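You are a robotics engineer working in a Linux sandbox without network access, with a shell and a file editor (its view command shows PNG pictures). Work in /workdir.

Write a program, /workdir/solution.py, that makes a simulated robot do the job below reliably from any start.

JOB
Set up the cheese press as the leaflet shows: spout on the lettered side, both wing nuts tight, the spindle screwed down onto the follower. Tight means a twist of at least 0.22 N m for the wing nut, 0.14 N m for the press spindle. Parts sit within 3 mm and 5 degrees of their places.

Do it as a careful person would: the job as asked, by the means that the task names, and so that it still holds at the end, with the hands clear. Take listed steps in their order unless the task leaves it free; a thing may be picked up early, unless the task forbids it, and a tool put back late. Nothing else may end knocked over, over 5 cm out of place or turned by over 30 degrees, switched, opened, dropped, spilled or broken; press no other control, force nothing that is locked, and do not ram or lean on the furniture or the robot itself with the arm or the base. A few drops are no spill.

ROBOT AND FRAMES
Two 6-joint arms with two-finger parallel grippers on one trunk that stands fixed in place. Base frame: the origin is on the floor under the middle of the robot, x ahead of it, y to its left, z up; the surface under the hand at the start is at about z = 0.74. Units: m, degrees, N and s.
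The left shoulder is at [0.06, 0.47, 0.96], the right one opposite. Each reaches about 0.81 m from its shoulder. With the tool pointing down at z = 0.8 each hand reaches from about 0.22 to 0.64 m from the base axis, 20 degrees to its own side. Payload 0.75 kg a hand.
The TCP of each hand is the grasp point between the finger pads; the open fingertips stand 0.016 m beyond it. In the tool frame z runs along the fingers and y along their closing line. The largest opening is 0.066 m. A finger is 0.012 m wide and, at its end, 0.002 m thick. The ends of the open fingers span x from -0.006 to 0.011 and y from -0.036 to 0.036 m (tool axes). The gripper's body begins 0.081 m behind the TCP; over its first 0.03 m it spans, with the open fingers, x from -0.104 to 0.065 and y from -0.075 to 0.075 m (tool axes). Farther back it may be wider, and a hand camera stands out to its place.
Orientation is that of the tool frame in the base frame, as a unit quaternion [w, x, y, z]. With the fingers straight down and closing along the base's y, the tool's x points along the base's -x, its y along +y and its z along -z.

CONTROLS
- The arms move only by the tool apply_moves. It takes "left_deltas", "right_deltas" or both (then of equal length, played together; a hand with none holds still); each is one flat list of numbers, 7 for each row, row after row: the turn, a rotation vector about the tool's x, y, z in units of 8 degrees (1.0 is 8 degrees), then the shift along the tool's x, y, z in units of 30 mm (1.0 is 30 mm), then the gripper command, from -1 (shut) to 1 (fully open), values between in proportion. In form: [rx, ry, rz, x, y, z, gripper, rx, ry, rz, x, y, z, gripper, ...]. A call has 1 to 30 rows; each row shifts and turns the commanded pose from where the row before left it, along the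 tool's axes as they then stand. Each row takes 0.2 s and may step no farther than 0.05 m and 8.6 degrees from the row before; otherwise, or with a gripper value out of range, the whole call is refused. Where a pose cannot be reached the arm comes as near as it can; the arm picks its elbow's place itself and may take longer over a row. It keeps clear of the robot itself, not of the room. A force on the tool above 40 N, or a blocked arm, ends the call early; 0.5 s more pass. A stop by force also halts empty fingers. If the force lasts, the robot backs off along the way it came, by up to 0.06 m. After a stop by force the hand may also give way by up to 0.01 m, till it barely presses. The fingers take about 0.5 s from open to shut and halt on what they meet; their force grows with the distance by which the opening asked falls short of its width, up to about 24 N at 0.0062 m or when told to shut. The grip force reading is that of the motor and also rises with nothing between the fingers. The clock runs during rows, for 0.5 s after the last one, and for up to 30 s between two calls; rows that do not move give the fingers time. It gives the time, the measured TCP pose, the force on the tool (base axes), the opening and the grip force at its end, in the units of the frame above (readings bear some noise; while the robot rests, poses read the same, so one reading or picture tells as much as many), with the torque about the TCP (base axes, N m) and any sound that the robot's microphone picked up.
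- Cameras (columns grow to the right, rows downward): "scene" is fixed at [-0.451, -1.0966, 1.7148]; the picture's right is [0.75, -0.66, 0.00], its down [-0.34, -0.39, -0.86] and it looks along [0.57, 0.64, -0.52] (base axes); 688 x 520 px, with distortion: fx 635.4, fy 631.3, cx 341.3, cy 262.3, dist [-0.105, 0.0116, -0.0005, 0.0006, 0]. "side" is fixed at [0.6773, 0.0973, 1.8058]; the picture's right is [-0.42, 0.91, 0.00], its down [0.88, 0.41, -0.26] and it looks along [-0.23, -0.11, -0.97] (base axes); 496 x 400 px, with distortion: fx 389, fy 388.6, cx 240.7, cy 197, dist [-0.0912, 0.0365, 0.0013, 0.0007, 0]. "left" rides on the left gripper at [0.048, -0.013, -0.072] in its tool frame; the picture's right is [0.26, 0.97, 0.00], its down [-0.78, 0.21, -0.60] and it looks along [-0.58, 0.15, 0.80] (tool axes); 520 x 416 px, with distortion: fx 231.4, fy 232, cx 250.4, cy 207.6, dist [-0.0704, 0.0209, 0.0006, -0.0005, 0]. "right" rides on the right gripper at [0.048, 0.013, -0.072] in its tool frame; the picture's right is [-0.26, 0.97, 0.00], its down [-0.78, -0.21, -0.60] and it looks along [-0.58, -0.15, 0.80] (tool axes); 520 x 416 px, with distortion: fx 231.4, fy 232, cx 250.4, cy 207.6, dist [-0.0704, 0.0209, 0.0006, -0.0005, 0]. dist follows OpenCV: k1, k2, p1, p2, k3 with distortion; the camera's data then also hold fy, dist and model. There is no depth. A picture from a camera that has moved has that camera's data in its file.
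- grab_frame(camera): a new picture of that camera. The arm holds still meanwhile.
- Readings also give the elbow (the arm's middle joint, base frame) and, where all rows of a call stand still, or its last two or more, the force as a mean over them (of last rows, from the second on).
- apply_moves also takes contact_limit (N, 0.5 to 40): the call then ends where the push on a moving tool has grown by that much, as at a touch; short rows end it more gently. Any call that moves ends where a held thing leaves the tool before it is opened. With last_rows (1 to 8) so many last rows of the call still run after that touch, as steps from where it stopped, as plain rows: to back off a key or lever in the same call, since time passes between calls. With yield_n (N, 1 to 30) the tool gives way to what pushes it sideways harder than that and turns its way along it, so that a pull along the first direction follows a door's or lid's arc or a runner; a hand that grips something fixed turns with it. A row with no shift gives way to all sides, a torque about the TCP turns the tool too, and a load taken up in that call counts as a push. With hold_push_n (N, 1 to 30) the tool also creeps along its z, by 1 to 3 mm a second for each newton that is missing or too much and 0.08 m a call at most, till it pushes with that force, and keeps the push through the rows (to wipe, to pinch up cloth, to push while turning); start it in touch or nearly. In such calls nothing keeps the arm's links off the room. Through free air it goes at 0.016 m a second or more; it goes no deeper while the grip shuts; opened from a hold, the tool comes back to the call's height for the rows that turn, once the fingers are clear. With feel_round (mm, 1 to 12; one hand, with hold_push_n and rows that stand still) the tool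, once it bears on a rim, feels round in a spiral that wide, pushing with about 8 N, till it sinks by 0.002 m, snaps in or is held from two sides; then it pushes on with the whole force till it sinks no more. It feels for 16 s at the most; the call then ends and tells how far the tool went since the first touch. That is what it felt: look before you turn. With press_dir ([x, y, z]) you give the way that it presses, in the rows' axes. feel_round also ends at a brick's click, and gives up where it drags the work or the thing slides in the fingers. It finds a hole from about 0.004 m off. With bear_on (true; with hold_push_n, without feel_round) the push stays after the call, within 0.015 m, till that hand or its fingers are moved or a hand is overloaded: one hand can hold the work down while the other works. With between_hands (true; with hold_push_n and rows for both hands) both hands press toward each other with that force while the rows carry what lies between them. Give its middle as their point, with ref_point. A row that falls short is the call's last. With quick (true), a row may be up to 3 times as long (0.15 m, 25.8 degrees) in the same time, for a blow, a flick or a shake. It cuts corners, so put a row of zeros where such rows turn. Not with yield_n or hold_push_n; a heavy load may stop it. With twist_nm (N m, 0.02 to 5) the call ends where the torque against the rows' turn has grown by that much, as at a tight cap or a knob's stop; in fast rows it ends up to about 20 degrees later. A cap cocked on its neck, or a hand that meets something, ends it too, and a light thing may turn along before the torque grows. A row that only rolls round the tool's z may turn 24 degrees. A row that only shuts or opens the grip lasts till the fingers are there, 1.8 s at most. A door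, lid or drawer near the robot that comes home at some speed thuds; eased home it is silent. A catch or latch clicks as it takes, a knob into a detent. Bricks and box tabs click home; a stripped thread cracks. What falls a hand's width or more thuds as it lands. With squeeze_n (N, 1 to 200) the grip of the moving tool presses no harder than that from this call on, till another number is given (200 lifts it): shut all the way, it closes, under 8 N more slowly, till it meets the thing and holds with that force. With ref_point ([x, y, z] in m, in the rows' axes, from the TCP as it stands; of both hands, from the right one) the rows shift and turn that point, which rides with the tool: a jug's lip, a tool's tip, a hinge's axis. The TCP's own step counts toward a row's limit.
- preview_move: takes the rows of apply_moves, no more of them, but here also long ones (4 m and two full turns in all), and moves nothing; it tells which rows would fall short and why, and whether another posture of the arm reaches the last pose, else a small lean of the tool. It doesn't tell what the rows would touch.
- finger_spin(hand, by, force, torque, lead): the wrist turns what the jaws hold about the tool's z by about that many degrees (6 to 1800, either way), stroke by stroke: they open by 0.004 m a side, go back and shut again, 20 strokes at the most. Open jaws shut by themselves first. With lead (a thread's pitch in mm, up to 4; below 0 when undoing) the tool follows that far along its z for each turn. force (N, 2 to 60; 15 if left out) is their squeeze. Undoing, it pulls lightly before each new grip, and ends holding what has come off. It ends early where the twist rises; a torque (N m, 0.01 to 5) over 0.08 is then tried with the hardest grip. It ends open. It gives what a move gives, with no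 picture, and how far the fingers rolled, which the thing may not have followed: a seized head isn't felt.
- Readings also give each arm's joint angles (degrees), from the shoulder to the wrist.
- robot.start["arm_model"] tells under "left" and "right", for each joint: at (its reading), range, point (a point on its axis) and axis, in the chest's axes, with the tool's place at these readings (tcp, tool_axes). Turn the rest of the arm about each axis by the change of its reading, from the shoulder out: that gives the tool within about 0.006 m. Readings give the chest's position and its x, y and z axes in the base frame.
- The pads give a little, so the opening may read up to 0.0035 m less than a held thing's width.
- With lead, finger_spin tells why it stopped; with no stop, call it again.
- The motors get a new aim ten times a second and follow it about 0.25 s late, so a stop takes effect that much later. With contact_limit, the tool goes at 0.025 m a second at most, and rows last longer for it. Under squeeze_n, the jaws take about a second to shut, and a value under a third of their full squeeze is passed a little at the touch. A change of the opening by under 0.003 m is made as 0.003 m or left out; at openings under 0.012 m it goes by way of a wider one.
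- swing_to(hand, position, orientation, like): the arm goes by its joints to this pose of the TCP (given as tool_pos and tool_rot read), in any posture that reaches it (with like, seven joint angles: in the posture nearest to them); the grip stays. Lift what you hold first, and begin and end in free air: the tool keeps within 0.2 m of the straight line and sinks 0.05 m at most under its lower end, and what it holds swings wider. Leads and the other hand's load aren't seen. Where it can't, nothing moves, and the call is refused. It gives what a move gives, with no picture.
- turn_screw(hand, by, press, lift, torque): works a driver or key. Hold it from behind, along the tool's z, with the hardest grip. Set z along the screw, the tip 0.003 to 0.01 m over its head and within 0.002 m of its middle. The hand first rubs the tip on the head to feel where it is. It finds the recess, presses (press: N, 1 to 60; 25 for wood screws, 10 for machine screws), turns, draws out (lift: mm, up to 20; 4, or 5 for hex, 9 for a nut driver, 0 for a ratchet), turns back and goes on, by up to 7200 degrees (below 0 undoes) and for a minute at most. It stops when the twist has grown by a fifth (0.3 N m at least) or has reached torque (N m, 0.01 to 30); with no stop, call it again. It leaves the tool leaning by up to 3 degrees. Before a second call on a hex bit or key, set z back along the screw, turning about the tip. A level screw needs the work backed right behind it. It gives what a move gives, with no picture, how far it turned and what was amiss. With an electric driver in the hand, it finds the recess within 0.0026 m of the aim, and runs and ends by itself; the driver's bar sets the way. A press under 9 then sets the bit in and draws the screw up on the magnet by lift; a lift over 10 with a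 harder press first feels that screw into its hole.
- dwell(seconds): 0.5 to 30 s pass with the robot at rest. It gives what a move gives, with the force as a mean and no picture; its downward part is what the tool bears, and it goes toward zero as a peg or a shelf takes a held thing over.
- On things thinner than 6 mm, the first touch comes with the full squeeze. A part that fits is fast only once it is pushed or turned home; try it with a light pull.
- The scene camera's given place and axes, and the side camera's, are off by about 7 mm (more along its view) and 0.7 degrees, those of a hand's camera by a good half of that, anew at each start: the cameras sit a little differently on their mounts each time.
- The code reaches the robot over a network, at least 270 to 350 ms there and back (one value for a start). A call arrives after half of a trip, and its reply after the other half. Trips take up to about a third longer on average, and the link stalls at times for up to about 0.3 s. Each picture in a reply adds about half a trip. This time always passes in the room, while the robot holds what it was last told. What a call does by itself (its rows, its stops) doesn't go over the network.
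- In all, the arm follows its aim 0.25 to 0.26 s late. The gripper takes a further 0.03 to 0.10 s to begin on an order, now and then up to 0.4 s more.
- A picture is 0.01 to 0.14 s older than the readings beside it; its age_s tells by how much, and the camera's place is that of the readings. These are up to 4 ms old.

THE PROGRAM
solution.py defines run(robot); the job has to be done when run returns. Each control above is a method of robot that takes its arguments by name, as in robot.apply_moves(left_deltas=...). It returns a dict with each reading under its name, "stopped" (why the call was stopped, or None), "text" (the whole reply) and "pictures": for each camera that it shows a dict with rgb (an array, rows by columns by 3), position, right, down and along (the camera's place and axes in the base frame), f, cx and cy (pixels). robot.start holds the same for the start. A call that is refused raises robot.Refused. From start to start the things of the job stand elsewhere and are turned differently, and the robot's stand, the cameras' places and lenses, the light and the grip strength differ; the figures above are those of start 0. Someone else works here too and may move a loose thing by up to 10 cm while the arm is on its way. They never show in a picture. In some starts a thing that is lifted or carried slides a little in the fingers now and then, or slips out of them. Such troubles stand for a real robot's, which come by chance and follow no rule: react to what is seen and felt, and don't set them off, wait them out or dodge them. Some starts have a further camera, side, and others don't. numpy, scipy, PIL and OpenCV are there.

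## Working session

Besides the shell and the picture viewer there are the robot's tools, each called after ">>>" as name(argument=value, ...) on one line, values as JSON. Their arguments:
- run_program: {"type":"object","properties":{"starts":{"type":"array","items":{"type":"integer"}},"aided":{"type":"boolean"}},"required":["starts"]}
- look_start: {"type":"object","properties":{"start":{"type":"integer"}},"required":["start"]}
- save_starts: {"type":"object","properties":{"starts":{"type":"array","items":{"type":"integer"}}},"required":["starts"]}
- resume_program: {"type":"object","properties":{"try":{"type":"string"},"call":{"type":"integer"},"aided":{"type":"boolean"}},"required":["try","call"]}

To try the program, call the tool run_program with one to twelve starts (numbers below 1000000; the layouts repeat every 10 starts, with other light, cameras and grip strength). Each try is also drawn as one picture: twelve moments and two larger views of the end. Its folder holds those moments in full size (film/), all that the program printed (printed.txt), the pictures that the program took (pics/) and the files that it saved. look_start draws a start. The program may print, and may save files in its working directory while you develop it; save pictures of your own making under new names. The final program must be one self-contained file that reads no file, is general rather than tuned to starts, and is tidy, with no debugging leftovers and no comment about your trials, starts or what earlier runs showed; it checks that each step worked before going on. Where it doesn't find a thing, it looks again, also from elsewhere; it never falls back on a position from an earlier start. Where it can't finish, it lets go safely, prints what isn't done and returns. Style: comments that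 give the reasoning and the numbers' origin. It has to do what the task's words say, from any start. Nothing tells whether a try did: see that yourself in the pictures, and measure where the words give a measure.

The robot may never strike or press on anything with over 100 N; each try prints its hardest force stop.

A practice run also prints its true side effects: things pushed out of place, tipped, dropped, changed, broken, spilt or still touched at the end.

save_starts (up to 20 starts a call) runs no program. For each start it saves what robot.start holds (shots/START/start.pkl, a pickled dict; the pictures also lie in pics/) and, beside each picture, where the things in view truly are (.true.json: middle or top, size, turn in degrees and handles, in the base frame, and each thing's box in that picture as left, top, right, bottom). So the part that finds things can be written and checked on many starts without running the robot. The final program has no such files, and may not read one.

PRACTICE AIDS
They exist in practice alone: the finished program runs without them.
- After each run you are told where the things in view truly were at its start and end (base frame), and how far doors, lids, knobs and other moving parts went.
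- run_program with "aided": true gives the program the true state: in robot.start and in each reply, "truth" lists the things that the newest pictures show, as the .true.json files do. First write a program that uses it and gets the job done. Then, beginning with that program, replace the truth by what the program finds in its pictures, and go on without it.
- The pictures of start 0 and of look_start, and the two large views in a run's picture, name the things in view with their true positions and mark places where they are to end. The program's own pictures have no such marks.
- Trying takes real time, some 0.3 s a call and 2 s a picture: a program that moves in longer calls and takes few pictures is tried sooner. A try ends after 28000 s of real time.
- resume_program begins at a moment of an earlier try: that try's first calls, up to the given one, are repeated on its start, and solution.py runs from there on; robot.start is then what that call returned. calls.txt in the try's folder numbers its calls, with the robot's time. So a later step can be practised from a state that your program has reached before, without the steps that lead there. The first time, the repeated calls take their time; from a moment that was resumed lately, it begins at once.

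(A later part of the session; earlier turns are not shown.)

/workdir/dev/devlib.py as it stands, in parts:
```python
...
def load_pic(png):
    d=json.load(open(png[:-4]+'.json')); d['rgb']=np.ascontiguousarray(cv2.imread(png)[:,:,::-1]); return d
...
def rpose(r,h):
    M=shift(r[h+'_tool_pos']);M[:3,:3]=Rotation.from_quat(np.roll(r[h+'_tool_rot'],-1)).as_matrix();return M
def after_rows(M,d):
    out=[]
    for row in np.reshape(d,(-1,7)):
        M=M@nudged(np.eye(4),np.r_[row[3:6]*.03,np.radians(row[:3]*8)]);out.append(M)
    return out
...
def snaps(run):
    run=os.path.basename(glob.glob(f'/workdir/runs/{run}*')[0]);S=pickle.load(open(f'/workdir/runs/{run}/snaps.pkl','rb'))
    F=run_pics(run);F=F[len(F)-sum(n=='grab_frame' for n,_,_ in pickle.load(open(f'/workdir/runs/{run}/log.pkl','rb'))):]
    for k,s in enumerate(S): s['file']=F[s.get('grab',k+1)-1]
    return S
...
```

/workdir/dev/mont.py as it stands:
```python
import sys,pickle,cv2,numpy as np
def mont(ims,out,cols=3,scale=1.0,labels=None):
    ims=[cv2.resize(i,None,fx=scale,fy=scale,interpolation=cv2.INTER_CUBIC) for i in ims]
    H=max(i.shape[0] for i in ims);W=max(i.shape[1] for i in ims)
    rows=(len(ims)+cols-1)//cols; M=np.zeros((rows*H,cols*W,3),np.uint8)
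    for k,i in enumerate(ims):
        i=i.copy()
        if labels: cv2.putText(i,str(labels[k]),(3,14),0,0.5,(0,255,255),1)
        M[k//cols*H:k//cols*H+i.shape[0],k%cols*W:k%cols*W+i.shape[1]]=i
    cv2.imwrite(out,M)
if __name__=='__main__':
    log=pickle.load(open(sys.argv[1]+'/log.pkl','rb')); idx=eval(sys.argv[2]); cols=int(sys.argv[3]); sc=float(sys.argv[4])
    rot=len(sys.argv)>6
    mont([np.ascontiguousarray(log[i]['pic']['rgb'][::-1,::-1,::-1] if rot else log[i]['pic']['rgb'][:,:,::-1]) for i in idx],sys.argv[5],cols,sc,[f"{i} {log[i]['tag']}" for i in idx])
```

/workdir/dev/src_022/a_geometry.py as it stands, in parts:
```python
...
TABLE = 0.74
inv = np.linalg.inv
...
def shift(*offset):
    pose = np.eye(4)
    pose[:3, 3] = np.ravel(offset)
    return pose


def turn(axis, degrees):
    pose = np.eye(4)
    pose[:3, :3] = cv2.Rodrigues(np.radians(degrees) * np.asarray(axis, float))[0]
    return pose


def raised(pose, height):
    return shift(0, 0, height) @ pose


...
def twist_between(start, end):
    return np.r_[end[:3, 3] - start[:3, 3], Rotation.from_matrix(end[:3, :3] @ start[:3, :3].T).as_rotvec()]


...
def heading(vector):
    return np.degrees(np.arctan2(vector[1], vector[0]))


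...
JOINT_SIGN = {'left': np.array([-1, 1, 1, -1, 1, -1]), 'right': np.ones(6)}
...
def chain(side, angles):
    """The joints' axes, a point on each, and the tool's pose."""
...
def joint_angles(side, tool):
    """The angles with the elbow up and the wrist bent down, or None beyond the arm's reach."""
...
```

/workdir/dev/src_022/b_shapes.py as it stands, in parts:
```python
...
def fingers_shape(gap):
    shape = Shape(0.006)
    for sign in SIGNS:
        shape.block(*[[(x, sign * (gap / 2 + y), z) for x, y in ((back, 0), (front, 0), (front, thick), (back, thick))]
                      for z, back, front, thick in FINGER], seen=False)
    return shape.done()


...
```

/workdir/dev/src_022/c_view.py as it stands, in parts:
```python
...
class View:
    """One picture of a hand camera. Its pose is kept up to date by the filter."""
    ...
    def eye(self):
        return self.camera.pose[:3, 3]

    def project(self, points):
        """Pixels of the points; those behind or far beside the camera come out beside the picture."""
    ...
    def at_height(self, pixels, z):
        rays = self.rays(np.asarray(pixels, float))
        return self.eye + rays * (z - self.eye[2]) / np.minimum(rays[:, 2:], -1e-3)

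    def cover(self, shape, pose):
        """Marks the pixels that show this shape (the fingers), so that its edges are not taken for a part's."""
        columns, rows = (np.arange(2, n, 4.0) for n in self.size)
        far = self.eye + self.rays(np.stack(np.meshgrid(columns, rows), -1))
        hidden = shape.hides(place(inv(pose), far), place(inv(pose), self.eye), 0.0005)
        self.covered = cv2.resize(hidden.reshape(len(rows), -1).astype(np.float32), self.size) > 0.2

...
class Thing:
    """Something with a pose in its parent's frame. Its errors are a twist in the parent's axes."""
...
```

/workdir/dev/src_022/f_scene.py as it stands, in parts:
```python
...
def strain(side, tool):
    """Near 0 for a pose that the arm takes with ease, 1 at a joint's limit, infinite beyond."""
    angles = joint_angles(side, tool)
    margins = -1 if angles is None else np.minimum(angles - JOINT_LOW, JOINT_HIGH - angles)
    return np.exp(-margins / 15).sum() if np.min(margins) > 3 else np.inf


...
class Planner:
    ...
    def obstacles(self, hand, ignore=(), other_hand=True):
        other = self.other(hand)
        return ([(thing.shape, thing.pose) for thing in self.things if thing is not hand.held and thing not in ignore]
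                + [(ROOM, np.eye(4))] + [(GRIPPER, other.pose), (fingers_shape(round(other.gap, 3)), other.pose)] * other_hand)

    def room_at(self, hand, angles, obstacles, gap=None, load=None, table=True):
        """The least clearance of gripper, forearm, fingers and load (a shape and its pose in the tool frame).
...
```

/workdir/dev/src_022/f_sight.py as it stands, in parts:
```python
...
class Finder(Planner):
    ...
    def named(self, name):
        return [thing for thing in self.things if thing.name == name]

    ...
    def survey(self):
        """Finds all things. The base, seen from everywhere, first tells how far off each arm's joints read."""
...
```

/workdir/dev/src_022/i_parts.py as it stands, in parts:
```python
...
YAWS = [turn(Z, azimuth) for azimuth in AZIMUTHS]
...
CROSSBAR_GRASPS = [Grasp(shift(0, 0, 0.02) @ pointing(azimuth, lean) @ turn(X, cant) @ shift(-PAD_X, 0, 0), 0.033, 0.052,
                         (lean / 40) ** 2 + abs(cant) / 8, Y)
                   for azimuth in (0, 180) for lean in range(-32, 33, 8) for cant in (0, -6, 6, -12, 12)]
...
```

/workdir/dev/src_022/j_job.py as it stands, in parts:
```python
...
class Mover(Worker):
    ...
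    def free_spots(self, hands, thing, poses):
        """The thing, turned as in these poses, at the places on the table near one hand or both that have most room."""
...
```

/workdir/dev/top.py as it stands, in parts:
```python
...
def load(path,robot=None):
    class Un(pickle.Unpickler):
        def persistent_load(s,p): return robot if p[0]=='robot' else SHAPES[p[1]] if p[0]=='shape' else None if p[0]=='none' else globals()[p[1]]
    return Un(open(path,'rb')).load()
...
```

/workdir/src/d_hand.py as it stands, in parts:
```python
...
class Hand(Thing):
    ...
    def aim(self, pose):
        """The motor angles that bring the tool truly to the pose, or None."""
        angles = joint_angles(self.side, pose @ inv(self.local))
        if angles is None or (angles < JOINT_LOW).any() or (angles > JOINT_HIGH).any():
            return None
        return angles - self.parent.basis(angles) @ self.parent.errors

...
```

>>> run_program(starts=[20,21,23,25])

```text
start 20: the program ran to its end; ended at 897 s after 286 calls; force stops 0; side effects: none; picture: runs/023_start20/film.png
truly, at the start (base frame, m): cheese press base middle [0.55, 0.002, 0.843], turned -94.0 degrees; whey tray middle [0.504, 0.221, 0.75], turned -88.0 degrees; cheese mold middle [0.46, 0.389, 0.782], turned 69.0 degrees; wooden follower middle [0.605, 0.375, 0.762], turned -88.0 degrees; crossbar middle [0.355, 0.015, 0.75], turned 49.0 degrees; pillar tube middle [0.585, -0.22, 0.812], turned -90.0 degrees; press washer middle [0.473, -0.22, 0.762], turned -90.0 degrees; pillar tube middle [0.585, -0.29, 0.812], turned -90.0 degrees; press washer middle [0.473, -0.29, 0.762], turned -90.0 degrees; wing nut middle [0.663, -0.318, 0.749], turned -20.0 degrees; wing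 nut middle [0.4, -0.378, 0.749], turned 153.0 degrees; press spindle middle [0.639, -0.195, 0.772], turned -65.0 degrees; press parts board middle [0.53, -0.3, 0.762], turned -90.0 degrees
truly, at the end (base frame, m): cheese press base middle [0.55, 0.002, 0.843], turned -94.0 degrees; whey tray middle [0.504, 0.221, 0.75], turned -88.0 degrees; cheese mold middle [0.46, 0.389, 0.782], turned 69.0 degrees; wooden follower middle [0.605, 0.375, 0.762], turned -88.0 degrees; crossbar middle [0.355, 0.015, 0.75], turned 49.0 degrees; pillar tube middle [0.585, -0.22, 0.812], turned -90.0 degrees; press washer middle [0.473, -0.22, 0.762], turned -90.0 degrees; pillar tube middle [0.585, -0.29, 0.812], turned -90.0 degrees; press washer middle [0.473, -0.29, 0.762], turned -90.0 degrees; wing nut middle [0.663, -0.318, 0.749], turned -20.0 degrees; wing nut middle [0.4, -0.378, 0.749], turned 153.0 degrees; press spindle middle [0.639, -0.195, 0.772], turned -65.0 degrees; press parts board middle [0.53, -0.3, 0.762], turned -90.0 degrees

start 21: the program ran to its end; ended at 896 s after 283 calls; force stops 0; side effects: none; picture: runs/023_start21/film.png
truly, at the start (base frame, m): cheese press base middle [0.53, -0.023, 0.843], turned 154.0 degrees; whey tray middle [0.571, 0.201, 0.75], turned -88.0 degrees; cheese mold middle [0.315, 0.216, 0.782], turned 128.0 degrees; wooden follower middle [0.619, 0.355, 0.762], turned 91.0 degrees; crossbar middle [0.3, -0.079, 0.75], turned 102.0 degrees; pillar tube middle [0.601, -0.25, 0.812], turned -94.0 degrees; press washer middle [0.49, -0.242, 0.762], turned -94.0 degrees; pillar tube middle [0.597, -0.319, 0.812], turned -94.0 degrees; press washer middle [0.485, -0.312, 0.762], turned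 -94.0 degrees; wing nut middle [0.605, -0.435, 0.759], turned -11.0 degrees; wing nut middle [0.403, -0.24, 0.749], turned -109.0 degrees; press spindle middle [0.4, -0.396, 0.762], turned -95.0 degrees; press parts board middle [0.541, -0.326, 0.762], turned -94.0 degrees
truly, at the end (base frame, m): cheese press base middle [0.53, -0.023, 0.843], turned 154.0 degrees; whey tray middle [0.571, 0.201, 0.75], turned -88.0 degrees; cheese mold middle [0.315, 0.216, 0.782], turned 128.0 degrees; wooden follower middle [0.619, 0.355, 0.762], turned 91.0 degrees; crossbar middle [0.3, -0.079, 0.75], turned 102.0 degrees; pillar tube middle [0.601, -0.25, 0.812], turned -94.0 degrees; press washer middle [0.49, -0.242, 0.762], turned -94.0 degrees; pillar tube middle [0.597, -0.319, 0.812], turned -94.0 degrees; press washer middle [0.485, -0.312, 0.762], turned -94.0 degrees; wing nut middle [0.605, -0.435, 0.759], turned -11.0 degrees; wing nut middle [0.403, -0.24, 0.749], turned -109.0 degrees; press spindle middle [0.4, -0.396, 0.762], turned -95.0 degrees; press parts board middle [0.541, -0.326, 0.762], turned -94.0 degrees

start 23: the program ran to its end; ended at 902 s after 282 calls; force stops 0; side effects: none; picture: runs/023_start23/film.png
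truly, at the start (base frame, m): cheese press base middle [0.537, -0.013, 0.843], turned -91.0 degrees; whey tray middle [0.379, 0.225, 0.75], turned -178.0 degrees; cheese mold middle [0.481, 0.414, 0.782], turned -151.0 degrees; wooden follower middle [0.711, 0.349, 0.762], turned 80.0 degrees; crossbar middle [0.308, -0.192, 0.75], turned 124.0 degrees; pillar tube middle [0.585, -0.232, 0.812], turned -89.0 degrees; press washer middle [0.473, -0.234, 0.762], turned -89.0 degrees; pillar tube middle [0.587, -0.302, 0.812], turned -89.0 degrees; press washer middle [0.475, -0.304, 0.762], turned -89.0 degrees; wing nut middle [0.456, -0.191, 0.749], turned -19.0 degrees; wing nut middle [0.663, -0.248, 0.749], turned 0.0 degrees; press spindle middle [0.609, -0.427, 0.754], turned -115.0 degrees; press parts board middle [0.532, -0.313, 0.762], turned -89.0 degrees
truly, at the end (base frame, m): cheese press base middle [0.537, -0.013, 0.843], turned -91.0 degrees; whey tray middle [0.379, 0.225, 0.75], turned -178.0 degrees; cheese mold middle [0.481, 0.414, 0.782], turned -151.0 degrees; wooden follower middle [0.711, 0.349, 0.762], turned 80.0 degrees; crossbar middle [0.308, -0.192, 0.75], turned 124.0 degrees; pillar tube middle [0.585, -0.232, 0.812], turned -89.0 degrees; press washer middle [0.473, -0.234, 0.762], turned -89.0 degrees; pillar tube middle [0.587, -0.302, 0.812], turned -89.0 degrees; press washer middle [0.475, -0.304, 0.762], turned -89.0 degrees; wing nut middle [0.456, -0.191, 0.749], turned -19.0 degrees; wing nut middle [0.663, -0.248, 0.749], turned 0.0 degrees; press spindle middle [0.609, -0.427, 0.754], turned -115.0 degrees; press parts board middle [0.532, -0.313, 0.762], turned -89.0 degrees

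start 25: the program ran to its end; ended at 899 s after 286 calls; force stops 0; side effects: none; picture: runs/023_start25/film.png
truly, at the start (base frame, m): cheese press base middle [0.571, 0.032, 0.843], turned -179.0 degrees; whey tray middle [0.389, 0.268, 0.75], turned -28.0 degrees; cheese mold middle [0.466, 0.469, 0.782], turned -2.0 degrees; wooden follower middle [0.614, 0.251, 0.762], turned 161.0 degrees; crossbar middle [0.372, 0.027, 0.75], turned -104.0 degrees; pillar tube middle [0.558, -0.228, 0.812], turned -101.0 degrees; press washer middle [0.448, -0.207, 0.762], turned -101.0 degrees; pillar tube middle [0.545, -0.297, 0.812], turned -101.0 degrees; press washer middle [0.435, -0.276, 0.762], turned -101.0 degrees; wing nut middle [0.409, -0.154, 0.749], turned -141.0 degrees; wing nut middle [0.645, -0.203, 0.749], turned 94.0 degrees; press spindle middle [0.455, -0.351, 0.772], turned 107.0 degrees
truly, at the end (base frame, m): cheese press base middle [0.571, 0.032, 0.843], turned -179.0 degrees; whey tray middle [0.389, 0.268, 0.75], turned -28.0 degrees; cheese mold middle [0.466, 0.469, 0.782], turned -2.0 degrees; wooden follower middle [0.614, 0.251, 0.762], turned 161.0 degrees; crossbar middle [0.372, 0.027, 0.75], turned -104.0 degrees; pillar tube middle [0.558, -0.228, 0.812], turned -101.0 degrees; press washer middle [0.448, -0.207, 0.762], turned -101.0 degrees; pillar tube middle [0.545, -0.297, 0.812], turned -101.0 degrees; press washer middle [0.435, -0.276, 0.762], turned -101.0 degrees; wing nut middle [0.409, -0.154, 0.749], turned -141.0 degrees; wing nut middle [0.645, -0.203, 0.749], turned 94.0 degrees; press spindle middle [0.455, -0.351, 0.772], turned 107.0 degrees; press parts board middle [0.489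, -0.296, 0.762], turned -101.0 degrees
```

```bash
cd /workdir; grep -v "press\|look" runs/023_start20/dev.txt | cut -c1-150 | head -60; cd dev; cat > q2.py <<'E'
from devlib import *
A={}
for d in sorted(glob.glob(f'/workdir/runs/{sys.argv[1]}*')):
    R=pickle.load(open(d+'/R.pkl','rb'))
    for i in range(0,len(R),7):
        g=R[i:i+7];A.setdefault(g[0][2],[]).append(np.r_[np.std([r[4][:3] for r in g[1:]],0)*1000,np.std([r[5] for r in g[1:]],0)])
        if g[0][2]==1: print(d[-2:],g[0][1],g[0][6],'half true-model',((g[0][7][0]-np.mean([r[5] for r in g],0))*g[0][6]-g[0][7][1]).round(2))
for v in A: print(v,np.sqrt(np.mean(np.square(A[v]),0)).round(2),np.max(A[v],0).round(2))
E
python3 q2.py 023
```

```text
[38] left [-55, 46, 66, -1, 67, -45] 0 [ 0.53  0.6  -0.31] [0.48 0.68 0.84] first [-0.6 -0.1 -0.6]
[40] cont [ -0.7   1.2 -15. ] [0.5 0.2 0. ]
[47] left [-55, 46, 66, -1, 67, -45] 1 [ 0.68 -0.4  -0.16] [0.45 0.38 0.34] first [-0.6  0.8 -0.9]
[49] cont [ -0.7   0.7 -13.7] [-0.2  0.1 -0.1]
[56] left [-55, 46, 66, -1, 67, -45] 2 [ 0.63 -0.67 -0.09] [0.39 0.47 0.46] first [0.2 0.  0. ]
[58] cont [  0.1   1.  -13.1] [-0.1 -0.1  0. ]
[65] left [-55, 46, 66, -1, 67, -45] 3 [ 2.4   0.74 -0.06] [0.7  0.82 0.48] first [-2.5 -3.   0.8]
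[67] cont [ -2.7  -0.7 -13. ] [0.3 0.3 0.2]
[75] left [-55, 38, 68, -3, 58, -2] 0 [4.19 0.78 3.53] [0.69 0.39 0.59] first [ 1.4 -0.5  0.6]
[77] cont [ -2.    0.1 -17.1] [ 1.   0.6 -0.6]
[84] left [-55, 38, 68, -3, 58, -2] 1 [3.01 1.36 3.51] [0.53 0.31 0.25] first [ 0.6 -0.1  0.2]
[86] cont [ -2.9   0.3 -20. ] [ 1.4  0.8 -0.5]
[93] left [-55, 38, 68, -3, 58, -2] 2 [1.42 1.62 2.48] [0.42 0.54 0.56] first [ 1.4 -1.4  0.9]
[94] cont [ -0.2   0.9 -16.1] [ 1.1  0.6 -0.1]
[101] left [-55, 38, 68, -3, 58, -2] 3 [1.14 2.51 3.37] [0.5  0.44 0.59] first [-2.1 -1.6 -1.6]
[103] cont [ -0.1  -1.9 -18.5] [ 0.6  0.6 -0.1]
[112] right [43, 35, 50, 2, 94, -3] 0 [ 2.18 -1.77 -1.11] [0.21 0.47 0.18] first [-0.1  1.  -0.5]
[114] cont [ -2.3   2.9 -12.9] [ 0.  -0.   0.5]
[121] right [43, 35, 50, 2, 94, -3] 1 [ 2.72 -2.17 -1.53] [0.55 0.57 0.54] first [-1.3  1.2 -1. ]
[123] cont [ -4.    3.3 -12.4] [ 0.  -0.1  0.7]
[130] right [43, 35, 50, 2, 94, -3] 2 [ 3.6  -3.98 -2.69] [0.33 0.43 0.66] first [-1.1  1.4  0.7]
[131] cont [-3.7  3.9 -9.1] [0.8 0.1 0.4]
[138] right [43, 35, 50, 2, 94, -3] 3 [ 2.67 -6.31 -3.62] [0.54 0.66 0.79] first [1.7 2.6 0.3]
[144] cont [-2.7  6.9 -5. ] [ 0.6 -0.3 -0.1]
[152] right [65, 31, 64, 0, 82, 4] 0 [-0.65  0.46  0.77] [0.35 0.42 0.51] first [ 1.5 -0.2 -0.3]
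[154] cont [ -0.2  -0.1 -15.2] [-0.3  0.3  0. ]
[161] right [65, 31, 64, 0, 82, 4] 1 [-1.81 -0.15  0.01] [0.45 0.39 0.62] first [ 1.1 -0.1 -0.2]
[163] cont [  0.6   0.8 -15.4] [-0.6  0.4  0.5]
[170] right [65, 31, 64, 0, 82, 4] 2 [-2.72 -0.38  0.45] [0.32 0.3  0.58] first [ 0.6  0.3 -0.4]
[172] cont [  1.1   0.6 -15.8] [0.1 0.1 0.1]
[179] right [65, 31, 64, 0, 82, 4] 3 [-2.57 -1.77 -1.14] [0.65 0.53 0.98] first [-2.1  2.   1. ]
[180] cont [  1.4   2.  -10.4] [-0.5 -0.3  0.2]
[188] right [24, 24, 113, 116, 65, -136] 0 [-2.33  0.58 -0.6 ] [0.73 0.18 0.48] first [ 2.2  0.4 -1.2]
[189] cont [  1.4   0.1 -15.9] [-0.4  0.7 -0.2]
[196] right [24, 24, 113, 116, 65, -136] 1 [-3.75 -0.3  -0.83] [0.47 0.36 0.68] first [ 1.   0.5 -0.3]
[197] cont [  0.8   0.7 -17. ] [-0.3  0.1  0.3]
[204] right [24, 24, 113, 116, 65, -136] 2 [-4.72 -0.89  0.13] [0.53 0.26 0.11] first [0.3 0.2 0.2]
[205] cont [  2.9  -0.1 -15.3] [-0.5  0.2 -0.8]
[212] right [24, 24, 113, 116, 65, -136] 3 [-5.52 -1.77  0.82] [0.46 0.37 0.41] first [ 1.5  1.2 -1.6]
[213] cont [  3.4   1.4 -17.8] [-0.6  0.4  0.1]
[223] right [81, 22, 113, -107, 55, -41] 0 [-0.49 -0.72 -0.15] [0.39 0.27 0.52] first [-0.1  0.8  0.4]
[224] cont [ -0.   -0.5 -13.2] [-0.5 -0.2 -0.4]
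[231] right [81, 22, 113, -107, 55, -41] 1 [-0.3  -1.69 -0.16] [0.26 0.27 0.51] first [ 0.5  0.9 -0.6]
[232] cont [ -0.4  -0.1 -14.4] [-0.5 -0.  -0.3]
[239] right [81, 22, 113, -107, 55, -41] 2 [-1.15 -1.73 -0.08] [0.26 0.29 0.58] first [-0.2  0.3  0.5]
[240] cont [ -0.7   0.  -13.3] [-0.1  0.1 -0.5]
[247] right [81, 22, 113, -107, 55, -41] 3 [-0.58 -2.64 -2.35] [0.56 0.36 0.95] first [-2.2  1.7  2.8]
[248] cont [ -0.3   0.1 -13.5] [-0.7  0.3 -0.7]
[257] right [56, 26, 71, 2, 84, 54] 0 [ 0.1  -0.86  0.51] [0.46 0.49 0.24] first [ 0.2 -1.3  0.1]
[259] cont [ -0.5   0.1 -14.6] [-0.1  0.1 -0.1]
[266] right [56, 26, 71, 2, 84, 54] 1 [-0.67 -0.38 -0.24] [0.6  0.42 0.35] first [ 0.7 -0.4  0.2]
[268] cont [  1.5   0.6 -12.1] [-0.7  0.4  0.5]
[275] right [56, 26, 71, 2, 84, 54] 2 [-0.47  0.3  -0.4 ] [0.25 0.21 0.41] first [ 0.5 -0.6  1.1]
[277] cont [  0.4   0.3 -12.3] [-0.4  0.4 -0. ]
[284] right [56, 26, 71, 2, 84, 54] 3 [ 0.4  -0.96 -1.2 ] [0.7  0.73 0.56] first [-2.7  3.2 -0.5]
[286] cont [ -1.1   1.6 -12.2] [-0.3  0.2 -0.5]
[286] end 654 s real 47 cpu
20 [-55, 46, 66, -1, 67, -45] [ 1  1  1  1 -1  1] half true-model [ 0.01 -0.14  0.21 -0.14  0.05 -0.04]
20 [-55, 38, 68, -3, 58, -2] [ 1  1  1  1 -1  1] half true-model [-0.24  0.58 -0.48 -0.29 -0.64  0.09]
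20 [43, 35, 50, 2, 94, -3] [ 1 -1  1  1 -1  1] half true-model [ 0.35  0.27  0.19  0.01  0.06 -0.08]
20 [65, 31, 64, 0, 82, 4] [ 1  1  1  1 -1  1] half true-model [-0.03  0.31 -0.52 -0.42 -0.37 -0.18]
20 [24, 24, 113, 116, 65, -136] [ 1  1  1  1  1 -1] half true-model [-0.11  0.09 -0.71 -0.33 -0.63 -0.49]
20 [81, 22, 113, -107, 55, -41] [ 1  1  1 -1  1  1] half true-model [ 0.06  0.24 -0.58 -0.56  0.02 -0.4 ]
20 [56, 26, 71, 2, 84, 54] [ 1  1  1  1 -1  1] half true-model [-0.03  0.31 -0.57 -0.09 -0.5  -0.17]
21 [-55, 46, 66, -1, 67, -45] [ 1  1  1  1 -1  1] half true-model [-0.18 -0.56  0.81  0.01  0.23 -0.34]
21 [-55, 38, 68, -3, 58, -2] [ 1  1  1  1 -1  1] half true-model [-0.24  0.58 -0.7  -0.04  0.08 -0.32]
21 [43, 35, 50, 2, 94, -3] [ 1 -1  1  1 -1  1] half true-model [ 0.24 -0.48 -0.79 -0.   -0.18  0.01]
21 [65, 31, 64, 0, 82, 4] [ 1  1  1  1 -1  1] half true-model [ 0.03 -0.2   0.29 -0.56  0.29 -0.15]
21 [24, 24, 113, 116, 65, -136] [ 1  1  1  1  1 -1] half true-model [ 0.09 -0.31  0.07 -0.01 -0.34 -0.  ]
21 [81, 22, 113, -107, 55, -41] [ 1  1  1 -1  1  1] half true-model [ 0.33 -0.02 -0.44 -0.53 -0.04 -0.56]
21 [56, 26, 71, 2, 84, 54] [ 1  1  1  1 -1  1] half true-model [-0.03  0.77 -0.96 -0.13 -0.32 -0.14]
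23 [-55, 46, 66, -1, 67, -45] [ 1  1  1  1 -1  1] half true-model [-0.06  0.08 -0.32  0.37 -0.24 -0.37]
23 [-55, 38, 68, -3, 58, -2] [ 1  1  1  1 -1  1] half true-model [-0.36  0.41  0.45 -0.65  0.08  0.07]
23 [43, 35, 50, 2, 94, -3] [ 1 -1  1  1 -1  1] half true-model [-0.01  0.21  0.11  0.17 -0.05 -0.11]
23 [65, 31, 64, 0, 82, 4] [ 1  1  1  1 -1  1] half true-model [ 0.28  0.73 -1.08 -0.54 -0.45  0.58]
23 [24, 24, 113, 116, 65, -136] [ 1  1  1  1  1 -1] half true-model [-0.06  0.22 -0.23  0.24  0.24  0.55]
23 [81, 22, 113, -107, 55, -41] [ 1  1  1 -1  1  1] half true-model [ 0.1   0.26 -0.89 -0.27 -0.09 -0.61]
23 [56, 26, 71, 2, 84, 54] [ 1  1  1  1 -1  1] half true-model [ 0.13  0.    0.43 -0.32  0.2   0.  ]
25 [-55, 46, 66, -1, 67, -45] [ 1  1  1  1 -1  1] half true-model [-0.11 -0.08 -0.32  0.17 -0.44  0.01]
25 [-55, 38, 68, -3, 58, -2] [ 1  1  1  1 -1  1] half true-model [ 0.01  0.7  -0.77  0.01 -0.31  0.18]
25 [43, 35, 50, 2, 94, -3] [ 1 -1  1  1 -1  1] half true-model [ 0.2   0.34  1.02 -0.33  0.47  0.07]
25 [65, 31, 64, 0, 82, 4] [ 1  1  1  1 -1  1] half true-model [-0.17 -0.42  0.5   0.01  0.25  0.06]
25 [24, 24, 113, 116, 65, -136] [ 1  1  1  1  1 -1] half true-model [-0.07  0.15  0.11  0.58 -0.13  0.43]
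25 [81, 22, 113, -107, 55, -41] [ 1  1  1 -1  1  1] half true-model [ 0.01 -0.35  0.16  0.33 -0.35  0.44]
25 [56, 26, 71, 2, 84, 54] [ 1  1  1  1 -1  1] half true-model [-0.03 -0.52  0.59  0.11  0.08 -0.01]
0 [0.47 0.45 0.54 0.06 0.13 0.23 0.16 0.19 0.16] [0.85 0.68 0.84 0.14 0.28 0.47 0.37 0.35 0.3 ]
1 [0.44 0.41 0.54 0.06 0.13 0.23 0.12 0.2  0.14] [0.63 0.64 1.19 0.1  0.21 0.43 0.24 0.36 0.23]
2 [0.42 0.43 0.51 0.06 0.14 0.26 0.15 0.21 0.15] [0.8  0.78 0.79 0.09 0.26 0.52 0.33 0.37 0.36]
3 [0.58 0.58 0.67 0.08 0.15 0.27 0.18 0.21 0.2 ] [1.12 1.4  1.43 0.16 0.26 0.56 0.39 0.41 0.36]
```

```bash
cd /workdir/dev; cat > q3.py <<'E'
from devlib import *
import re
def apply(M,row,h):
    r=np.array(row[:6])
    if h=='r2': r=r.round(2)
    if h=='r3': r=r.round(3)
    R=turn(np.radians(r[:3]*8),np.degrees(1));T=shift(r[3:6]*.03)
    if h=='turnfirst': return M@R@T
    if h=='mid': H=turn(np.radians(r[:3]*4),np.degrees(1));return M@H@T@H
    if h=='euler': R=np.eye(4);R[:3,:3]=Rotation.from_euler('xyz',r[:3]*8,True).as_matrix()
    return M@T@R
for d in sorted(glob.glob('/workdir/runs/023*'))[:2]:
    L=pickle.load(open(d+'/log.pkl','rb'));ends=[(int(m[1]),m[2]) for l in open(d+'/dev.txt') if (m:=re.match(r'\[(\d+)\] (left|right) \[',l))]
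    for h in 'plain r2 r3 turnfirst mid euler'.split():
        S=[]
        for e,side in ends:
            M=rpose(L[e-7][2],side);E=[]
            for i in range(e-6,e):
                for row in np.reshape(L[i][1][side+'_deltas'],(-1,7)): M=apply(M,row,h)
                E.append(twist_between(M,rpose(L[i][2],side)))
            S.append(np.std(E,0))
        S=np.sqrt(np.mean(np.square(S),0));print(h,(S[:3]*1000).round(2),np.degrees(S[3:]).round(3))
print(np.reshape(L[ends[9][0]-1][1]['right_deltas'],(-1,7)));print(L[ends[9][0]-1][2]['text'])
E
python3 q3.py; tail -3 ../runs/023_start20/calls.txt | cut -c1-600
```

```text
plain [0.5  0.46 0.57] [0.115 0.106 0.137]
r2 [0.93 0.98 1.13] [0.167 0.196 0.227]
r3 [0.5  0.45 0.58] [0.118 0.105 0.14 ]
turnfirst [1.59 2.   0.76] [0.115 0.106 0.137]
mid [0.85 1.01 0.63] [0.115 0.106 0.137]
euler [0.5  0.46 0.57] [0.116 0.107 0.146]
plain [0.44 0.42 0.54] [0.114 0.115 0.119]
r2 [0.75 0.78 1.08] [0.19  0.171 0.261]
r3 [0.47 0.42 0.55] [0.112 0.111 0.118]
turnfirst [1.73 2.05 0.67] [0.114 0.115 0.119]
mid [0.96 1.06 0.58] [0.114 0.115 0.119]
euler [0.45 0.42 0.54] [0.117 0.116 0.131]
[[ 0.0999  0.269  -0.0286 -0.0527 -0.4453  0.1766  1.    ]
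 [ 0.     -0.     -0.     -0.      0.      0.      1.    ]
 [ 0.     -0.     -0.     -0.      0.      0.      1.    ]
 [-0.0473 -0.1354  0.0036  0.0116  0.188  -0.2434  1.    ]
 [-0.0493 -0.1347  0.0037  0.0129  0.1899 -0.242   1.    ]
 [-0.0004 -0.0002  0.0046  0.0021 -0.005   0.0665  1.    ]
 [-0.0004 -0.0002  0.0046  0.0021 -0.005   0.0665  1.    ]
 [-0.0003 -0.0002  0.0045  0.0021 -0.0051  0.0665  1.    ]
 [-0.0003 -0.0002  0.0045  0.0021 -0.0051  0.0665  1.    ]
 [ 0.     -0.      0.      0.     -0.      0.      1.    ]]
t: 374.6
left_tool_pos: [0.2963, 0.4746, 1.0623]
left_tool_rot: [0.0, 0.003, 1.0, 0.002]
left_wrist_force: [-0.4, 0.0, -0.6]
left_ft_torque: [-0.05, 0.01, -0.01]
left_finger_gap: 0.066
left_finger_force: 0.1
left_joint angles: [-1.0, -23.2, 0.0, 112.7, -0.2, 90.5, -1.3]
left_elbow: [-0.004, 0.469, 1.259]
right_tool_pos: [0.4389, -0.1128, 0.9968]
right_tool_rot: [-0.007, -0.42, 0.907, 0.037]
right_wrist_force: [7.9, 7.0, 1.6]
right_ft_torque: [-0.12, 0.0, 0.02]
right_finger_gap: 0.066
right_finger_force: 0.1
right_joint angles: [41.7, 34.7, 0.0, 50.9, 4.3, 93.9, -7.8]
right_elbow: [0.2239, -0.3239, 1.1729]
right joints allow a turn about the tool's z of: [180.0, -160.0]
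chest position: [0.0001, 0.0002, 0.96]
chest axes: [[1.0, 0.0, 0.0], [0.0, 1.0, 0.0], [0.0, 0.0, 1.0]]
284 893.9 s apply_moves
285 895.3 s apply_moves
286 896.8 s apply_moves
```

```bash
cd /workdir/dev; cat > q4.py <<'E'
from devlib import *
import re
D=[];
for d in sorted(glob.glob('/workdir/runs/023*')):
    L=pickle.load(open(d+'/log.pkl','rb'));ends=[(int(m[1]),m[2]) for l in open(d+'/dev.txt') if (m:=re.match(r'\[(\d+)\] (left|right) \[',l))]
    S=[];J=[]
    for n,(e,side) in enumerate(ends):
        M=rpose(L[e-7][2],side);E=[];Q=[]
        for i in range(e-6,e):
            M=after_rows(M,L[i][1][side+'_deltas'])[-1]
            c=np.delete(L[i][2][side+'_joint angles'],2)*JOINT_SIGN[side];P=rpose(L[i][2],side)
            E.append(np.r_[twist_between(M,chain(side,c)[2]),twist_between(P,chain(side,c)[2])]);Q.append(c-joint_angles(side,M))
            D.append(E[-1][6:])
        S.append(np.std(E,0));J.append(np.std(Q,0))
        if n in(8,9,10,11) and d[-1]=='0': print(np.round(Q,2))
    S=np.sqrt(np.mean(np.square(S),0));print('cmd-joint',(S[:3]*1000).round(2),np.degrees(S[3:6]).round(3),'pose-joint',(S[6:9]*1000).round(2),np.degrees(S[9:]).round(3),np.sqrt(np.mean(np.square(J),0)).round(3))
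print(np.mean(D,0)*1000)
# the resting arm
print([(l[2]['left_tool_pos'],l[2]['left_joint angles'],l[2]['left_tool_rot']) for l in L[200:206]])
E
python3 q4.py
```

```text
[[-0.05 -0.21  0.51  0.01 -0.47  0.06]
 [-0.05  0.33 -0.65  0.    0.35  0.27]
 [-0.1  -0.1   0.13  0.2  -0.21 -0.2 ]
 [-0.03  0.2  -0.24 -0.09  0.07  0.07]
 [-0.12 -0.27  0.5   0.01 -0.5   0.08]
 [-0.12 -0.39  0.49  0.01 -0.48  0.2 ]]
[[ 0.04  0.3  -0.49  0.01  0.5   0.16]
 [ 0.05  0.29 -0.51 -0.09  0.44  0.26]
 [-0.12  0.01  0.15  0.01 -0.05 -0.12]
 [ 0.09  0.43 -0.53 -0.29  0.52  0.29]
 [-0.09  0.35 -0.49 -0.09  0.45  0.13]
 [-0.23  0.17 -0.42 -0.09  0.27  0.08]]
[[ 0.01  0.4  -0.55 -0.18  0.44 -0.1 ]
 [ 0.03  0.26 -0.33 -0.08  0.36  0.11]
 [-0.03  0.24 -0.51 -0.28  0.46  0.24]
 [-0.07  0.03 -0.14  0.02 -0.   -0.19]
 [-0.1   0.37 -0.33 -0.18  0.34 -0.02]
 [-0.08  0.1  -0.02 -0.28  0.1   0.1 ]]
[[-0.    0.22 -0.5   0.03  0.61 -0.19]
 [-0.1   0.12 -0.43  0.13  0.53  0.01]
 [-0.09 -0.26  0.3   0.03  0.09 -0.29]
 [-0.07 -0.38  0.67  0.02 -0.26 -0.17]
 [-0.18 -0.46  0.84  0.12 -0.35 -0.16]
 [-0.06 -0.38  0.77  0.03 -0.07 -0.35]]
cmd-joint [0.54 0.5  0.63] [0.114 0.103 0.129] pose-joint [0.24 0.22 0.32] [0.05  0.054 0.057] [0.076 0.131 0.228 0.135 0.196 0.159]
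cmd-joint [0.48 0.45 0.61] [0.118 0.116 0.119] pose-joint [0.24 0.19 0.29] [0.059 0.056 0.057] [0.063 0.142 0.25  0.145 0.203 0.161]
cmd-joint [0.49 0.51 0.66] [0.106 0.107 0.116] pose-joint [0.23 0.22 0.29] [0.055 0.056 0.055] [0.066 0.134 0.229 0.138 0.171 0.146]
cmd-joint [0.58 0.53 0.63] [0.118 0.108 0.128] pose-joint [0.24 0.23 0.31] [0.058 0.059 0.054] [0.082 0.144 0.247 0.147 0.203 0.167]
[ 0.1637  0.1269 -0.2091 -0.2087  0.1831  0.1043]
[([0.2942, 0.471, 1.0606], [-0.1, -23.6, 0.0, 113.3, -0.1, 90.4, -0.1], [0.0, -0.001, 1.0, 0.001]), ([0.2942, 0.471, 1.0606], [-0.1, -23.6, 0.0, 113.3, -0.1, 90.4, -0.1], [0.0, -0.001, 1.0, 0.001]), ([0.2942, 0.471, 1.0606], [-0.1, -23.6, 0.0, 113.3, -0.1, 90.4, -0.1], [0.0, -0.001, 1.0, 0.001]), ([0.2942, 0.471, 1.0606], [-0.1, -23.6, 0.0, 113.3, -0.1, 90.4, -0.1], [0.0, -0.001, 1.0, 0.001]), ([0.2942, 0.471, 1.0606], [-0.1, -23.6, 0.0, 113.3, -0.1, 90.4, -0.1], [0.0, -0.001, 1.0, 0.001]), ([0.2942, 0.471, 1.0606], [-0.1, -23.6, 0.0, 113.3, -0.1, 90.4, -0.1], [0.0, -0.001, 1.0, 0.001])]
```

```bash
cd /workdir/dev; cat > q5.py <<'E'
from devlib import *
import re
V={}
for d in sorted(glob.glob('/workdir/runs/023*')):
    L=pickle.load(open(d+'/log.pkl','rb'));ends=[(int(m[1]),m[2]) for l in open(d+'/dev.txt') if (m:=re.match(r'\[(\d+)\] (left|right) \[',l))]
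    for n,(e,side) in enumerate(ends):
        M=rpose(L[e-7][2],side);E=[np.zeros(6)]
        for i in range(e-6,e):
            rows=np.reshape(L[i][1][side+'_deltas'],(-1,7));M=after_rows(M,rows)[-1]
            E.append(twist_between(M,rpose(L[i][2],side))*np.r_[[1000]*3,[57.3]*3])
        V.setdefault((n%4,len(rows),int((abs(rows[:,:6]).max(1)>1e-6).sum())),[]).append(E)
for k,E in V.items():
    E=np.array(E);print(k,len(E))
    for lag in (1,2,3,5): print('  ',lag,np.sqrt(np.mean((E[:,lag:]-E[:,:-lag])**2,(0,1))).round(3))
E
python3 q5.py
```

```text
(0, 11, 8) 8
   1 [0.858 0.524 0.805 0.184 0.198 0.175]
   2 [0.664 0.707 0.999 0.198 0.197 0.202]
   3 [0.837 0.847 0.98  0.181 0.185 0.203]
   5 [1.043 0.955 0.872 0.14  0.177 0.172]
(1, 11, 8) 16
   1 [0.608 0.593 0.838 0.187 0.146 0.153]
   2 [0.695 0.669 0.822 0.186 0.148 0.177]
   3 [0.711 0.651 0.874 0.206 0.148 0.192]
   5 [0.964 0.796 0.711 0.209 0.165 0.235]
(2, 15, 11) 8
   1 [0.492 0.572 0.802 0.152 0.147 0.137]
   2 [0.611 0.641 0.746 0.19  0.146 0.151]
   3 [0.695 0.748 1.001 0.183 0.145 0.155]
   5 [0.777 1.032 1.07  0.229 0.177 0.147]
(3, 17, 14) 12
   1 [0.595 0.842 1.108 0.197 0.192 0.17 ]
   2 [0.855 0.874 1.212 0.176 0.191 0.198]
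   3 [1.071 1.163 1.198 0.173 0.181 0.173]
   5 [1.768 1.659 1.566 0.165 0.18  0.258]
(0, 10, 7) 20
   1 [0.622 0.595 0.733 0.167 0.142 0.229]
   2 [0.714 0.677 0.774 0.159 0.154 0.233]
   3 [0.651 0.732 0.75  0.167 0.167 0.251]
   5 [0.798 0.899 0.943 0.165 0.176 0.233]
(1, 10, 7) 12
   1 [0.539 0.51  0.802 0.17  0.174 0.187]
   2 [0.565 0.564 0.849 0.172 0.182 0.176]
   3 [0.676 0.659 0.718 0.165 0.17  0.181]
   5 [0.754 0.754 0.888 0.158 0.166 0.203]
(2, 14, 10) 20
   1 [0.623 0.511 0.729 0.172 0.164 0.204]
   2 [0.601 0.588 0.786 0.167 0.177 0.188]
   3 [0.703 0.653 0.811 0.168 0.172 0.202]
   5 [0.829 0.848 0.846 0.2   0.205 0.185]
(3, 16, 13) 16
   1 [0.568 0.512 0.837 0.201 0.165 0.218]
   2 [0.694 0.659 0.845 0.206 0.163 0.223]
   3 [0.875 0.879 0.911 0.194 0.185 0.211]
   5 [1.359 1.318 1.096 0.179 0.188 0.239]
```

```bash
cd /workdir/dev; cat > q6.py <<'E'
from devlib import *
import re
# camera pose from the base's edges against the readings, over consecutive dabs
for run,a,b,side in (('022_start44',599,740,'right'),('022_start43',430,480,'right'),('022_start44',160,190,'left')):
    L=pickle.load(open(f'/workdir/runs/{run}/log.pkl','rb'));S=[s for s in snaps(run) if a<=s['call']<=b and s['side']==side]
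    s0=S[0];B=[t for t in s0['things'] if t[0]=='base'][0][1];mount=inv(s0['hand'])@s0['camera']
    def rd(s):
        i=s['call']-1
        while L[i][0]!='apply_moves': i-=1
        return rpose(L[i][2],side)
    off=inv(rd(s0))@s0['hand'];prev=None;out=[]
    for s in S[:30]:
        cam=rd(s)@off@mount;v=View(load_pic(s['file']),Thing('cam',None,None,cam));v.cover(fingers_shape(round(s['gap'],3)),cam@inv(mount))
        g=cv2.cvtColor(cv2.imread(s['file']),cv2.COLOR_BGR2GRAY)
        if prev is not None:
            g0,v0=prev;p=cv2.goodFeaturesToTrack(g0,300,.01,6,mask=(~cv2.dilate(v0.covered.astype(np.uint8),np.ones((25,25))).astype(bool)).astype(np.uint8))
            P=v0.at_height(p[:,0],TABLE+.02);ok=(abs(P[:,:2]-[.45,-.1])<.3).all(1);p,P=p[ok],P[ok];pred=v.project(P)
            q,st,_=cv2.calcOpticalFlowPyrLK(g0,g,p,pred[:,None].astype(np.float32),winSize=(15,15),maxLevel=1,flags=cv2.OPTFLOW_USE_INITIAL_FLOW)
            out.append(np.r_[np.median((q[:,0]-pred)[st[:,0]>0],0),np.median(pred-p[:,0],0)])
        prev=g,v
    out=np.array(out);print(run,len(out),'residual px',out[:,:2].std(0),'motion px',out[:,2:].std(0))
E
python3 q6.py
```

```text
022_start44 29 residual px [0.5682 0.4539] motion px [3.4378 3.4348]
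022_start43 13 residual px [0.5514 0.4268] motion px [2.7811 5.6642]
022_start44 8 residual px [3.9098 4.1128] motion px [4.5243 6.51  ]
```

```bash
cd /workdir/dev; cat > q7.py <<'E'
from top import *
J=load('/workdir/runs/022_start49/survey.state');bar=J.named('crossbar')[0];h=J.right
others=J.obstacles(h,ignore=[bar])
for pose in (bar.pose,shift(.283,.022,.74)@turn(Z,-90)):
  print(pose[:3,3])
  for g in CROSSBAR_GRASPS:
    t=pose@g.local;s=strain('right',t)+strain('right',raised(t,.04))
    if s<9: print(round(s,2),round(g.price,2),h.aim(t).round(0),[round(J.room_at(h,h.aim(t),[o],.052),3) for o in others if J.room_at(h,h.aim(t),[o],.052,table=False)<.01],round(J.room_at(h,h.aim(t),[],.052),4))
sp=J.free_spots([h],bar,YAWS[::2]);print(len(sp),[ (p[:2,3].round(2),round(heading(p[:2,0]))) for p in sp][:8]);print(J.left.pose[:3,3])
E
python3 q7.py | cut -c1-250 | head -70
```

```text
[ 0.3264 -0.0351  0.7397]
0.73 0.64 [48. 41. 97. 50. 35. 83.] [np.float64(-0.034), np.float64(-0.011)] 0.0039
0.96 1.39 [ 49.  39. 101.  56.  27.  78.] [np.float64(-0.026), np.float64(-0.001)] 0.0015
0.64 1.39 [47. 43. 91. 47. 44. 86.] [np.float64(-0.041), np.float64(-0.021)] 0.0015
1.39 2.14 [ 51.  37. 105.  67.  19.  69.] [np.float64(-0.023), np.float64(-0.001)] -0.0007
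0.66 2.14 [46. 46. 85. 44. 52. 88.] [np.float64(-0.039), np.float64(-0.026)] -0.0008
0.71 0.36 [51. 41. 93. 34. 36. 99.] [np.float64(-0.039), np.float64(-0.008)] 0.0033
0.91 1.11 [ 52.  39.  98.  34.  28. 100.] [np.float64(-0.033), np.float64(-0.004)] 0.0007
0.65 1.11 [ 49.  43.  88.  34.  45. 100.] [np.float64(-0.039), np.float64(-0.013)] 0.0007
1.35 1.86 [ 54.  37. 102.  35.  19. 100.] [np.float64(-0.029), np.float64(-0.002)] -0.0017
0.68 1.86 [ 48.  46.  82.  33.  54. 100.] [np.float64(-0.039), np.float64(-0.019)] -0.0017
0.69 0.16 [ 53.  41.  89.  20.  41. 114.] [np.float64(-0.04), np.float64(-0.0)] 0.003
0.82 0.91 [ 55.  39.  94.  16.  32. 118.] [np.float64(-0.04), np.float64(0.0)] 0.0003
0.67 0.91 [ 52.  44.  83.  22.  49. 112.] [np.float64(-0.038), np.float64(-0.005)] 0.0003
1.11 1.66 [ 57.  38.  98.  10.  24. 124.] [np.float64(-0.032), np.float64(-0.002)] -0.0022
0.74 1.66 [ 51.  47.  77.  23.  58. 111.] [np.float64(-0.042), np.float64(-0.011)] -0.0022
0.73 0.04 [ 56.  43.  84.   8.  47. 125.] [np.float64(-0.04), np.float64(0.003)] 0.0031
0.8 0.79 [ 57.  41.  89.   3.  40. 130.] [np.float64(-0.035), np.float64(0.0)] 0.0003
0.75 0.79 [ 54.  46.  78.  12.  55. 122.] [np.float64(-0.037), np.float64(0.0)] 0.0003
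0.99 1.54 [ 59.  39.  93.  -4.  32. 137.] [np.float64(-0.03)] -0.0023
0.87 1.54 [ 53.  49.  72.  15.  63. 120.] [np.float64(-0.041), np.float64(-0.004)] -0.0023
0.84 0.0 [ 58.  46.  78.   0.  55. 133.] [np.float64(-0.038)] 0.0035
0.86 0.75 [ 60.  43.  83.  -5.  48. 138.] [np.float64(-0.036)] 0.0007
0.92 0.75 [ 57.  49.  72.   4.  63. 129.] [np.float64(-0.041), np.float64(0.001)] 0.0007
1.0 1.5 [ 61.  42.  88. -12.  42. 144.] [np.float64(-0.027)] -0.0019
1.15 1.5 [ 55.  52.  66.   8.  71. 127.] [np.float64(-0.044), np.float64(-0.002)] -0.0019
1.06 0.04 [ 61.  49.  71.  -6.  64. 138.] [np.float64(-0.04)] 0.0029
1.02 0.79 [ 62.  47.  76. -12.  58. 142.] [np.float64(-0.034)] 0.0001
1.26 0.79 [ 59.  53.  65.  -2.  71. 135.] [np.float64(-0.042)] 0.0001
1.11 1.54 [ 64.  45.  81. -18.  52. 148.] [np.float64(-0.029)] -0.0025
1.62 1.54 [ 58.  56.  58.   2.  79. 132.] [np.float64(-0.056), np.float64(-0.002)] -0.0025
1.47 0.16 [ 63.  54.  63. -12.  74. 141.] [np.float64(-0.037)] 0.0026
1.3 0.91 [ 64.  51.  69. -16.  67. 145.] [np.float64(-0.033)] -0.0001
1.82 0.91 [ 61.  57.  56.  -7.  81. 138.] [np.float64(-0.04)] -0.0001
1.28 1.66 [ 66.  49.  75. -22.  61. 150.] [np.float64(-0.028)] -0.0026
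2.49 1.66 [ 60.  61.  48.  -3.  89. 136.] [np.float64(-0.048)] -0.0026
2.15 0.36 [ 64.  59.  54. -16.  84. 143.] [np.float64(-0.038)] 0.0027
1.77 1.11 [ 66.  56.  61. -21.  77. 146.] [np.float64(-0.037)] 0.0001
1.6 1.86 [ 68.  53.  67. -26.  71. 150.] [np.float64(-0.027)] -0.0023
2.57 1.39 [ 68.  62.  51. -25.  88. 146.] [np.float64(-0.031)] 0.0007
2.12 2.14 [ 69.  59.  59. -29.  82. 149.] [np.float64(-0.026)] -0.0015
1.79 2.14 [ 70.  60.  56. -29.  82. -31.] [np.float64(-0.023)] -0.0009
2.01 0.36 [ 65.  61.  52. -16.  85. -37.] [np.float64(-0.036)] 0.0032
1.49 1.11 [ 66.  57.  59. -20.  78. -34.] [np.float64(-0.036)] 0.0006
1.18 1.86 [ 68.  54.  65. -25.  72. -30.] [np.float64(-0.03)] -0.0018
1.27 0.16 [ 63.  55.  61. -11.  75. -39.] [np.float64(-0.037)] 0.003
1.73 0.91 [ 61.  58.  54.  -7.  82. -41.] [np.float64(-0.037)] 0.0002
1.0 0.91 [ 65.  52.  68. -16.  68. -35.] [np.float64(-0.034)] 0.0002
2.53 1.66 [ 60.  63.  46.  -3.  90. -43.] [np.float64(-0.045)] -0.0023
0.83 1.66 [ 66.  50.  73. -22.  62. -30.] [np.float64(-0.028)] -0.0023
0.88 0.04 [ 61.  50.  69.  -6.  65. -42.] [np.float64(-0.039)] 0.0031
1.14 0.79 [ 59.  53.  63.  -2.  72. -45.] [np.float64(-0.045)] 0.0003
0.74 0.79 [ 63.  48.  75. -11.  58. -37.] [np.float64(-0.034)] 0.0003
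1.57 1.54 [ 58.  57.  56.   2.  80. -47.] [np.float64(-0.059), np.float64(-0.002)] -0.0023
0.68 1.54 [ 64.  46.  80. -18.  52. -32.] [np.float64(-0.028)] -0.0023
0.7 0.0 [ 59.  47.  76.   0.  56. -47.] [np.float64(-0.038)] 0.0035
0.83 0.75 [ 57.  50.  71.   4.  63. -50.] [np.float64(-0.039), np.float64(0.001)] 0.0007
0.65 0.75 [ 60.  44.  82.  -5.  49. -42.] [np.float64(-0.036)] 0.0007
1.1 1.5 [ 56.  53.  64.   8.  71. -53.] [np.float64(-0.042), np.float64(-0.002)] -0.0019
0.66 1.5 [ 62.  42.  86. -12.  42. -35.] [np.float64(-0.031)] -0.0019
0.64 0.04 [ 56.  44.  82.   8.  48. -54.] [np.float64(-0.037), np.float64(0.003)] 0.0029
0.69 0.79 [ 55.  47.  77.  12.  56. -58.] [np.float64(-0.038), np.float64(0.0)] 0.0001
0.66 0.79 [ 58.  41.  87.   3.  40. -49.] [np.float64(-0.03)] 0.0001
0.84 1.54 [ 54.  50.  71.  15.  64. -60.] [np.float64(-0.043), np.float64(-0.003)] -0.0025
0.76 1.54 [ 60.  40.  92.  -4.  33. -42.] [np.float64(-0.028)] -0.0025
0.65 0.16 [ 54.  42.  88.  19.  41. -65.] [np.float64(-0.04), np.float64(0.002)] 0.0026
0.64 0.91 [ 52.  45.  82.  22.  50. -67.] [np.float64(-0.037), np.float64(-0.002)] -0.0001
0.75 0.91 [ 55.  40.  93.  16.  33. -61.] [np.float64(-0.04), np.float64(-0.0)] -0.0001
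0.72 1.66 [ 51.  48.  76.  23.  58. -69.] [np.float64(-0.044), np.float64(-0.007)] -0.0026
0.99 1.66 [ 57.  38.  97.  10.  25. -55.] [np.float64(-0.032), np.float64(-0.003)] -0.0026
```

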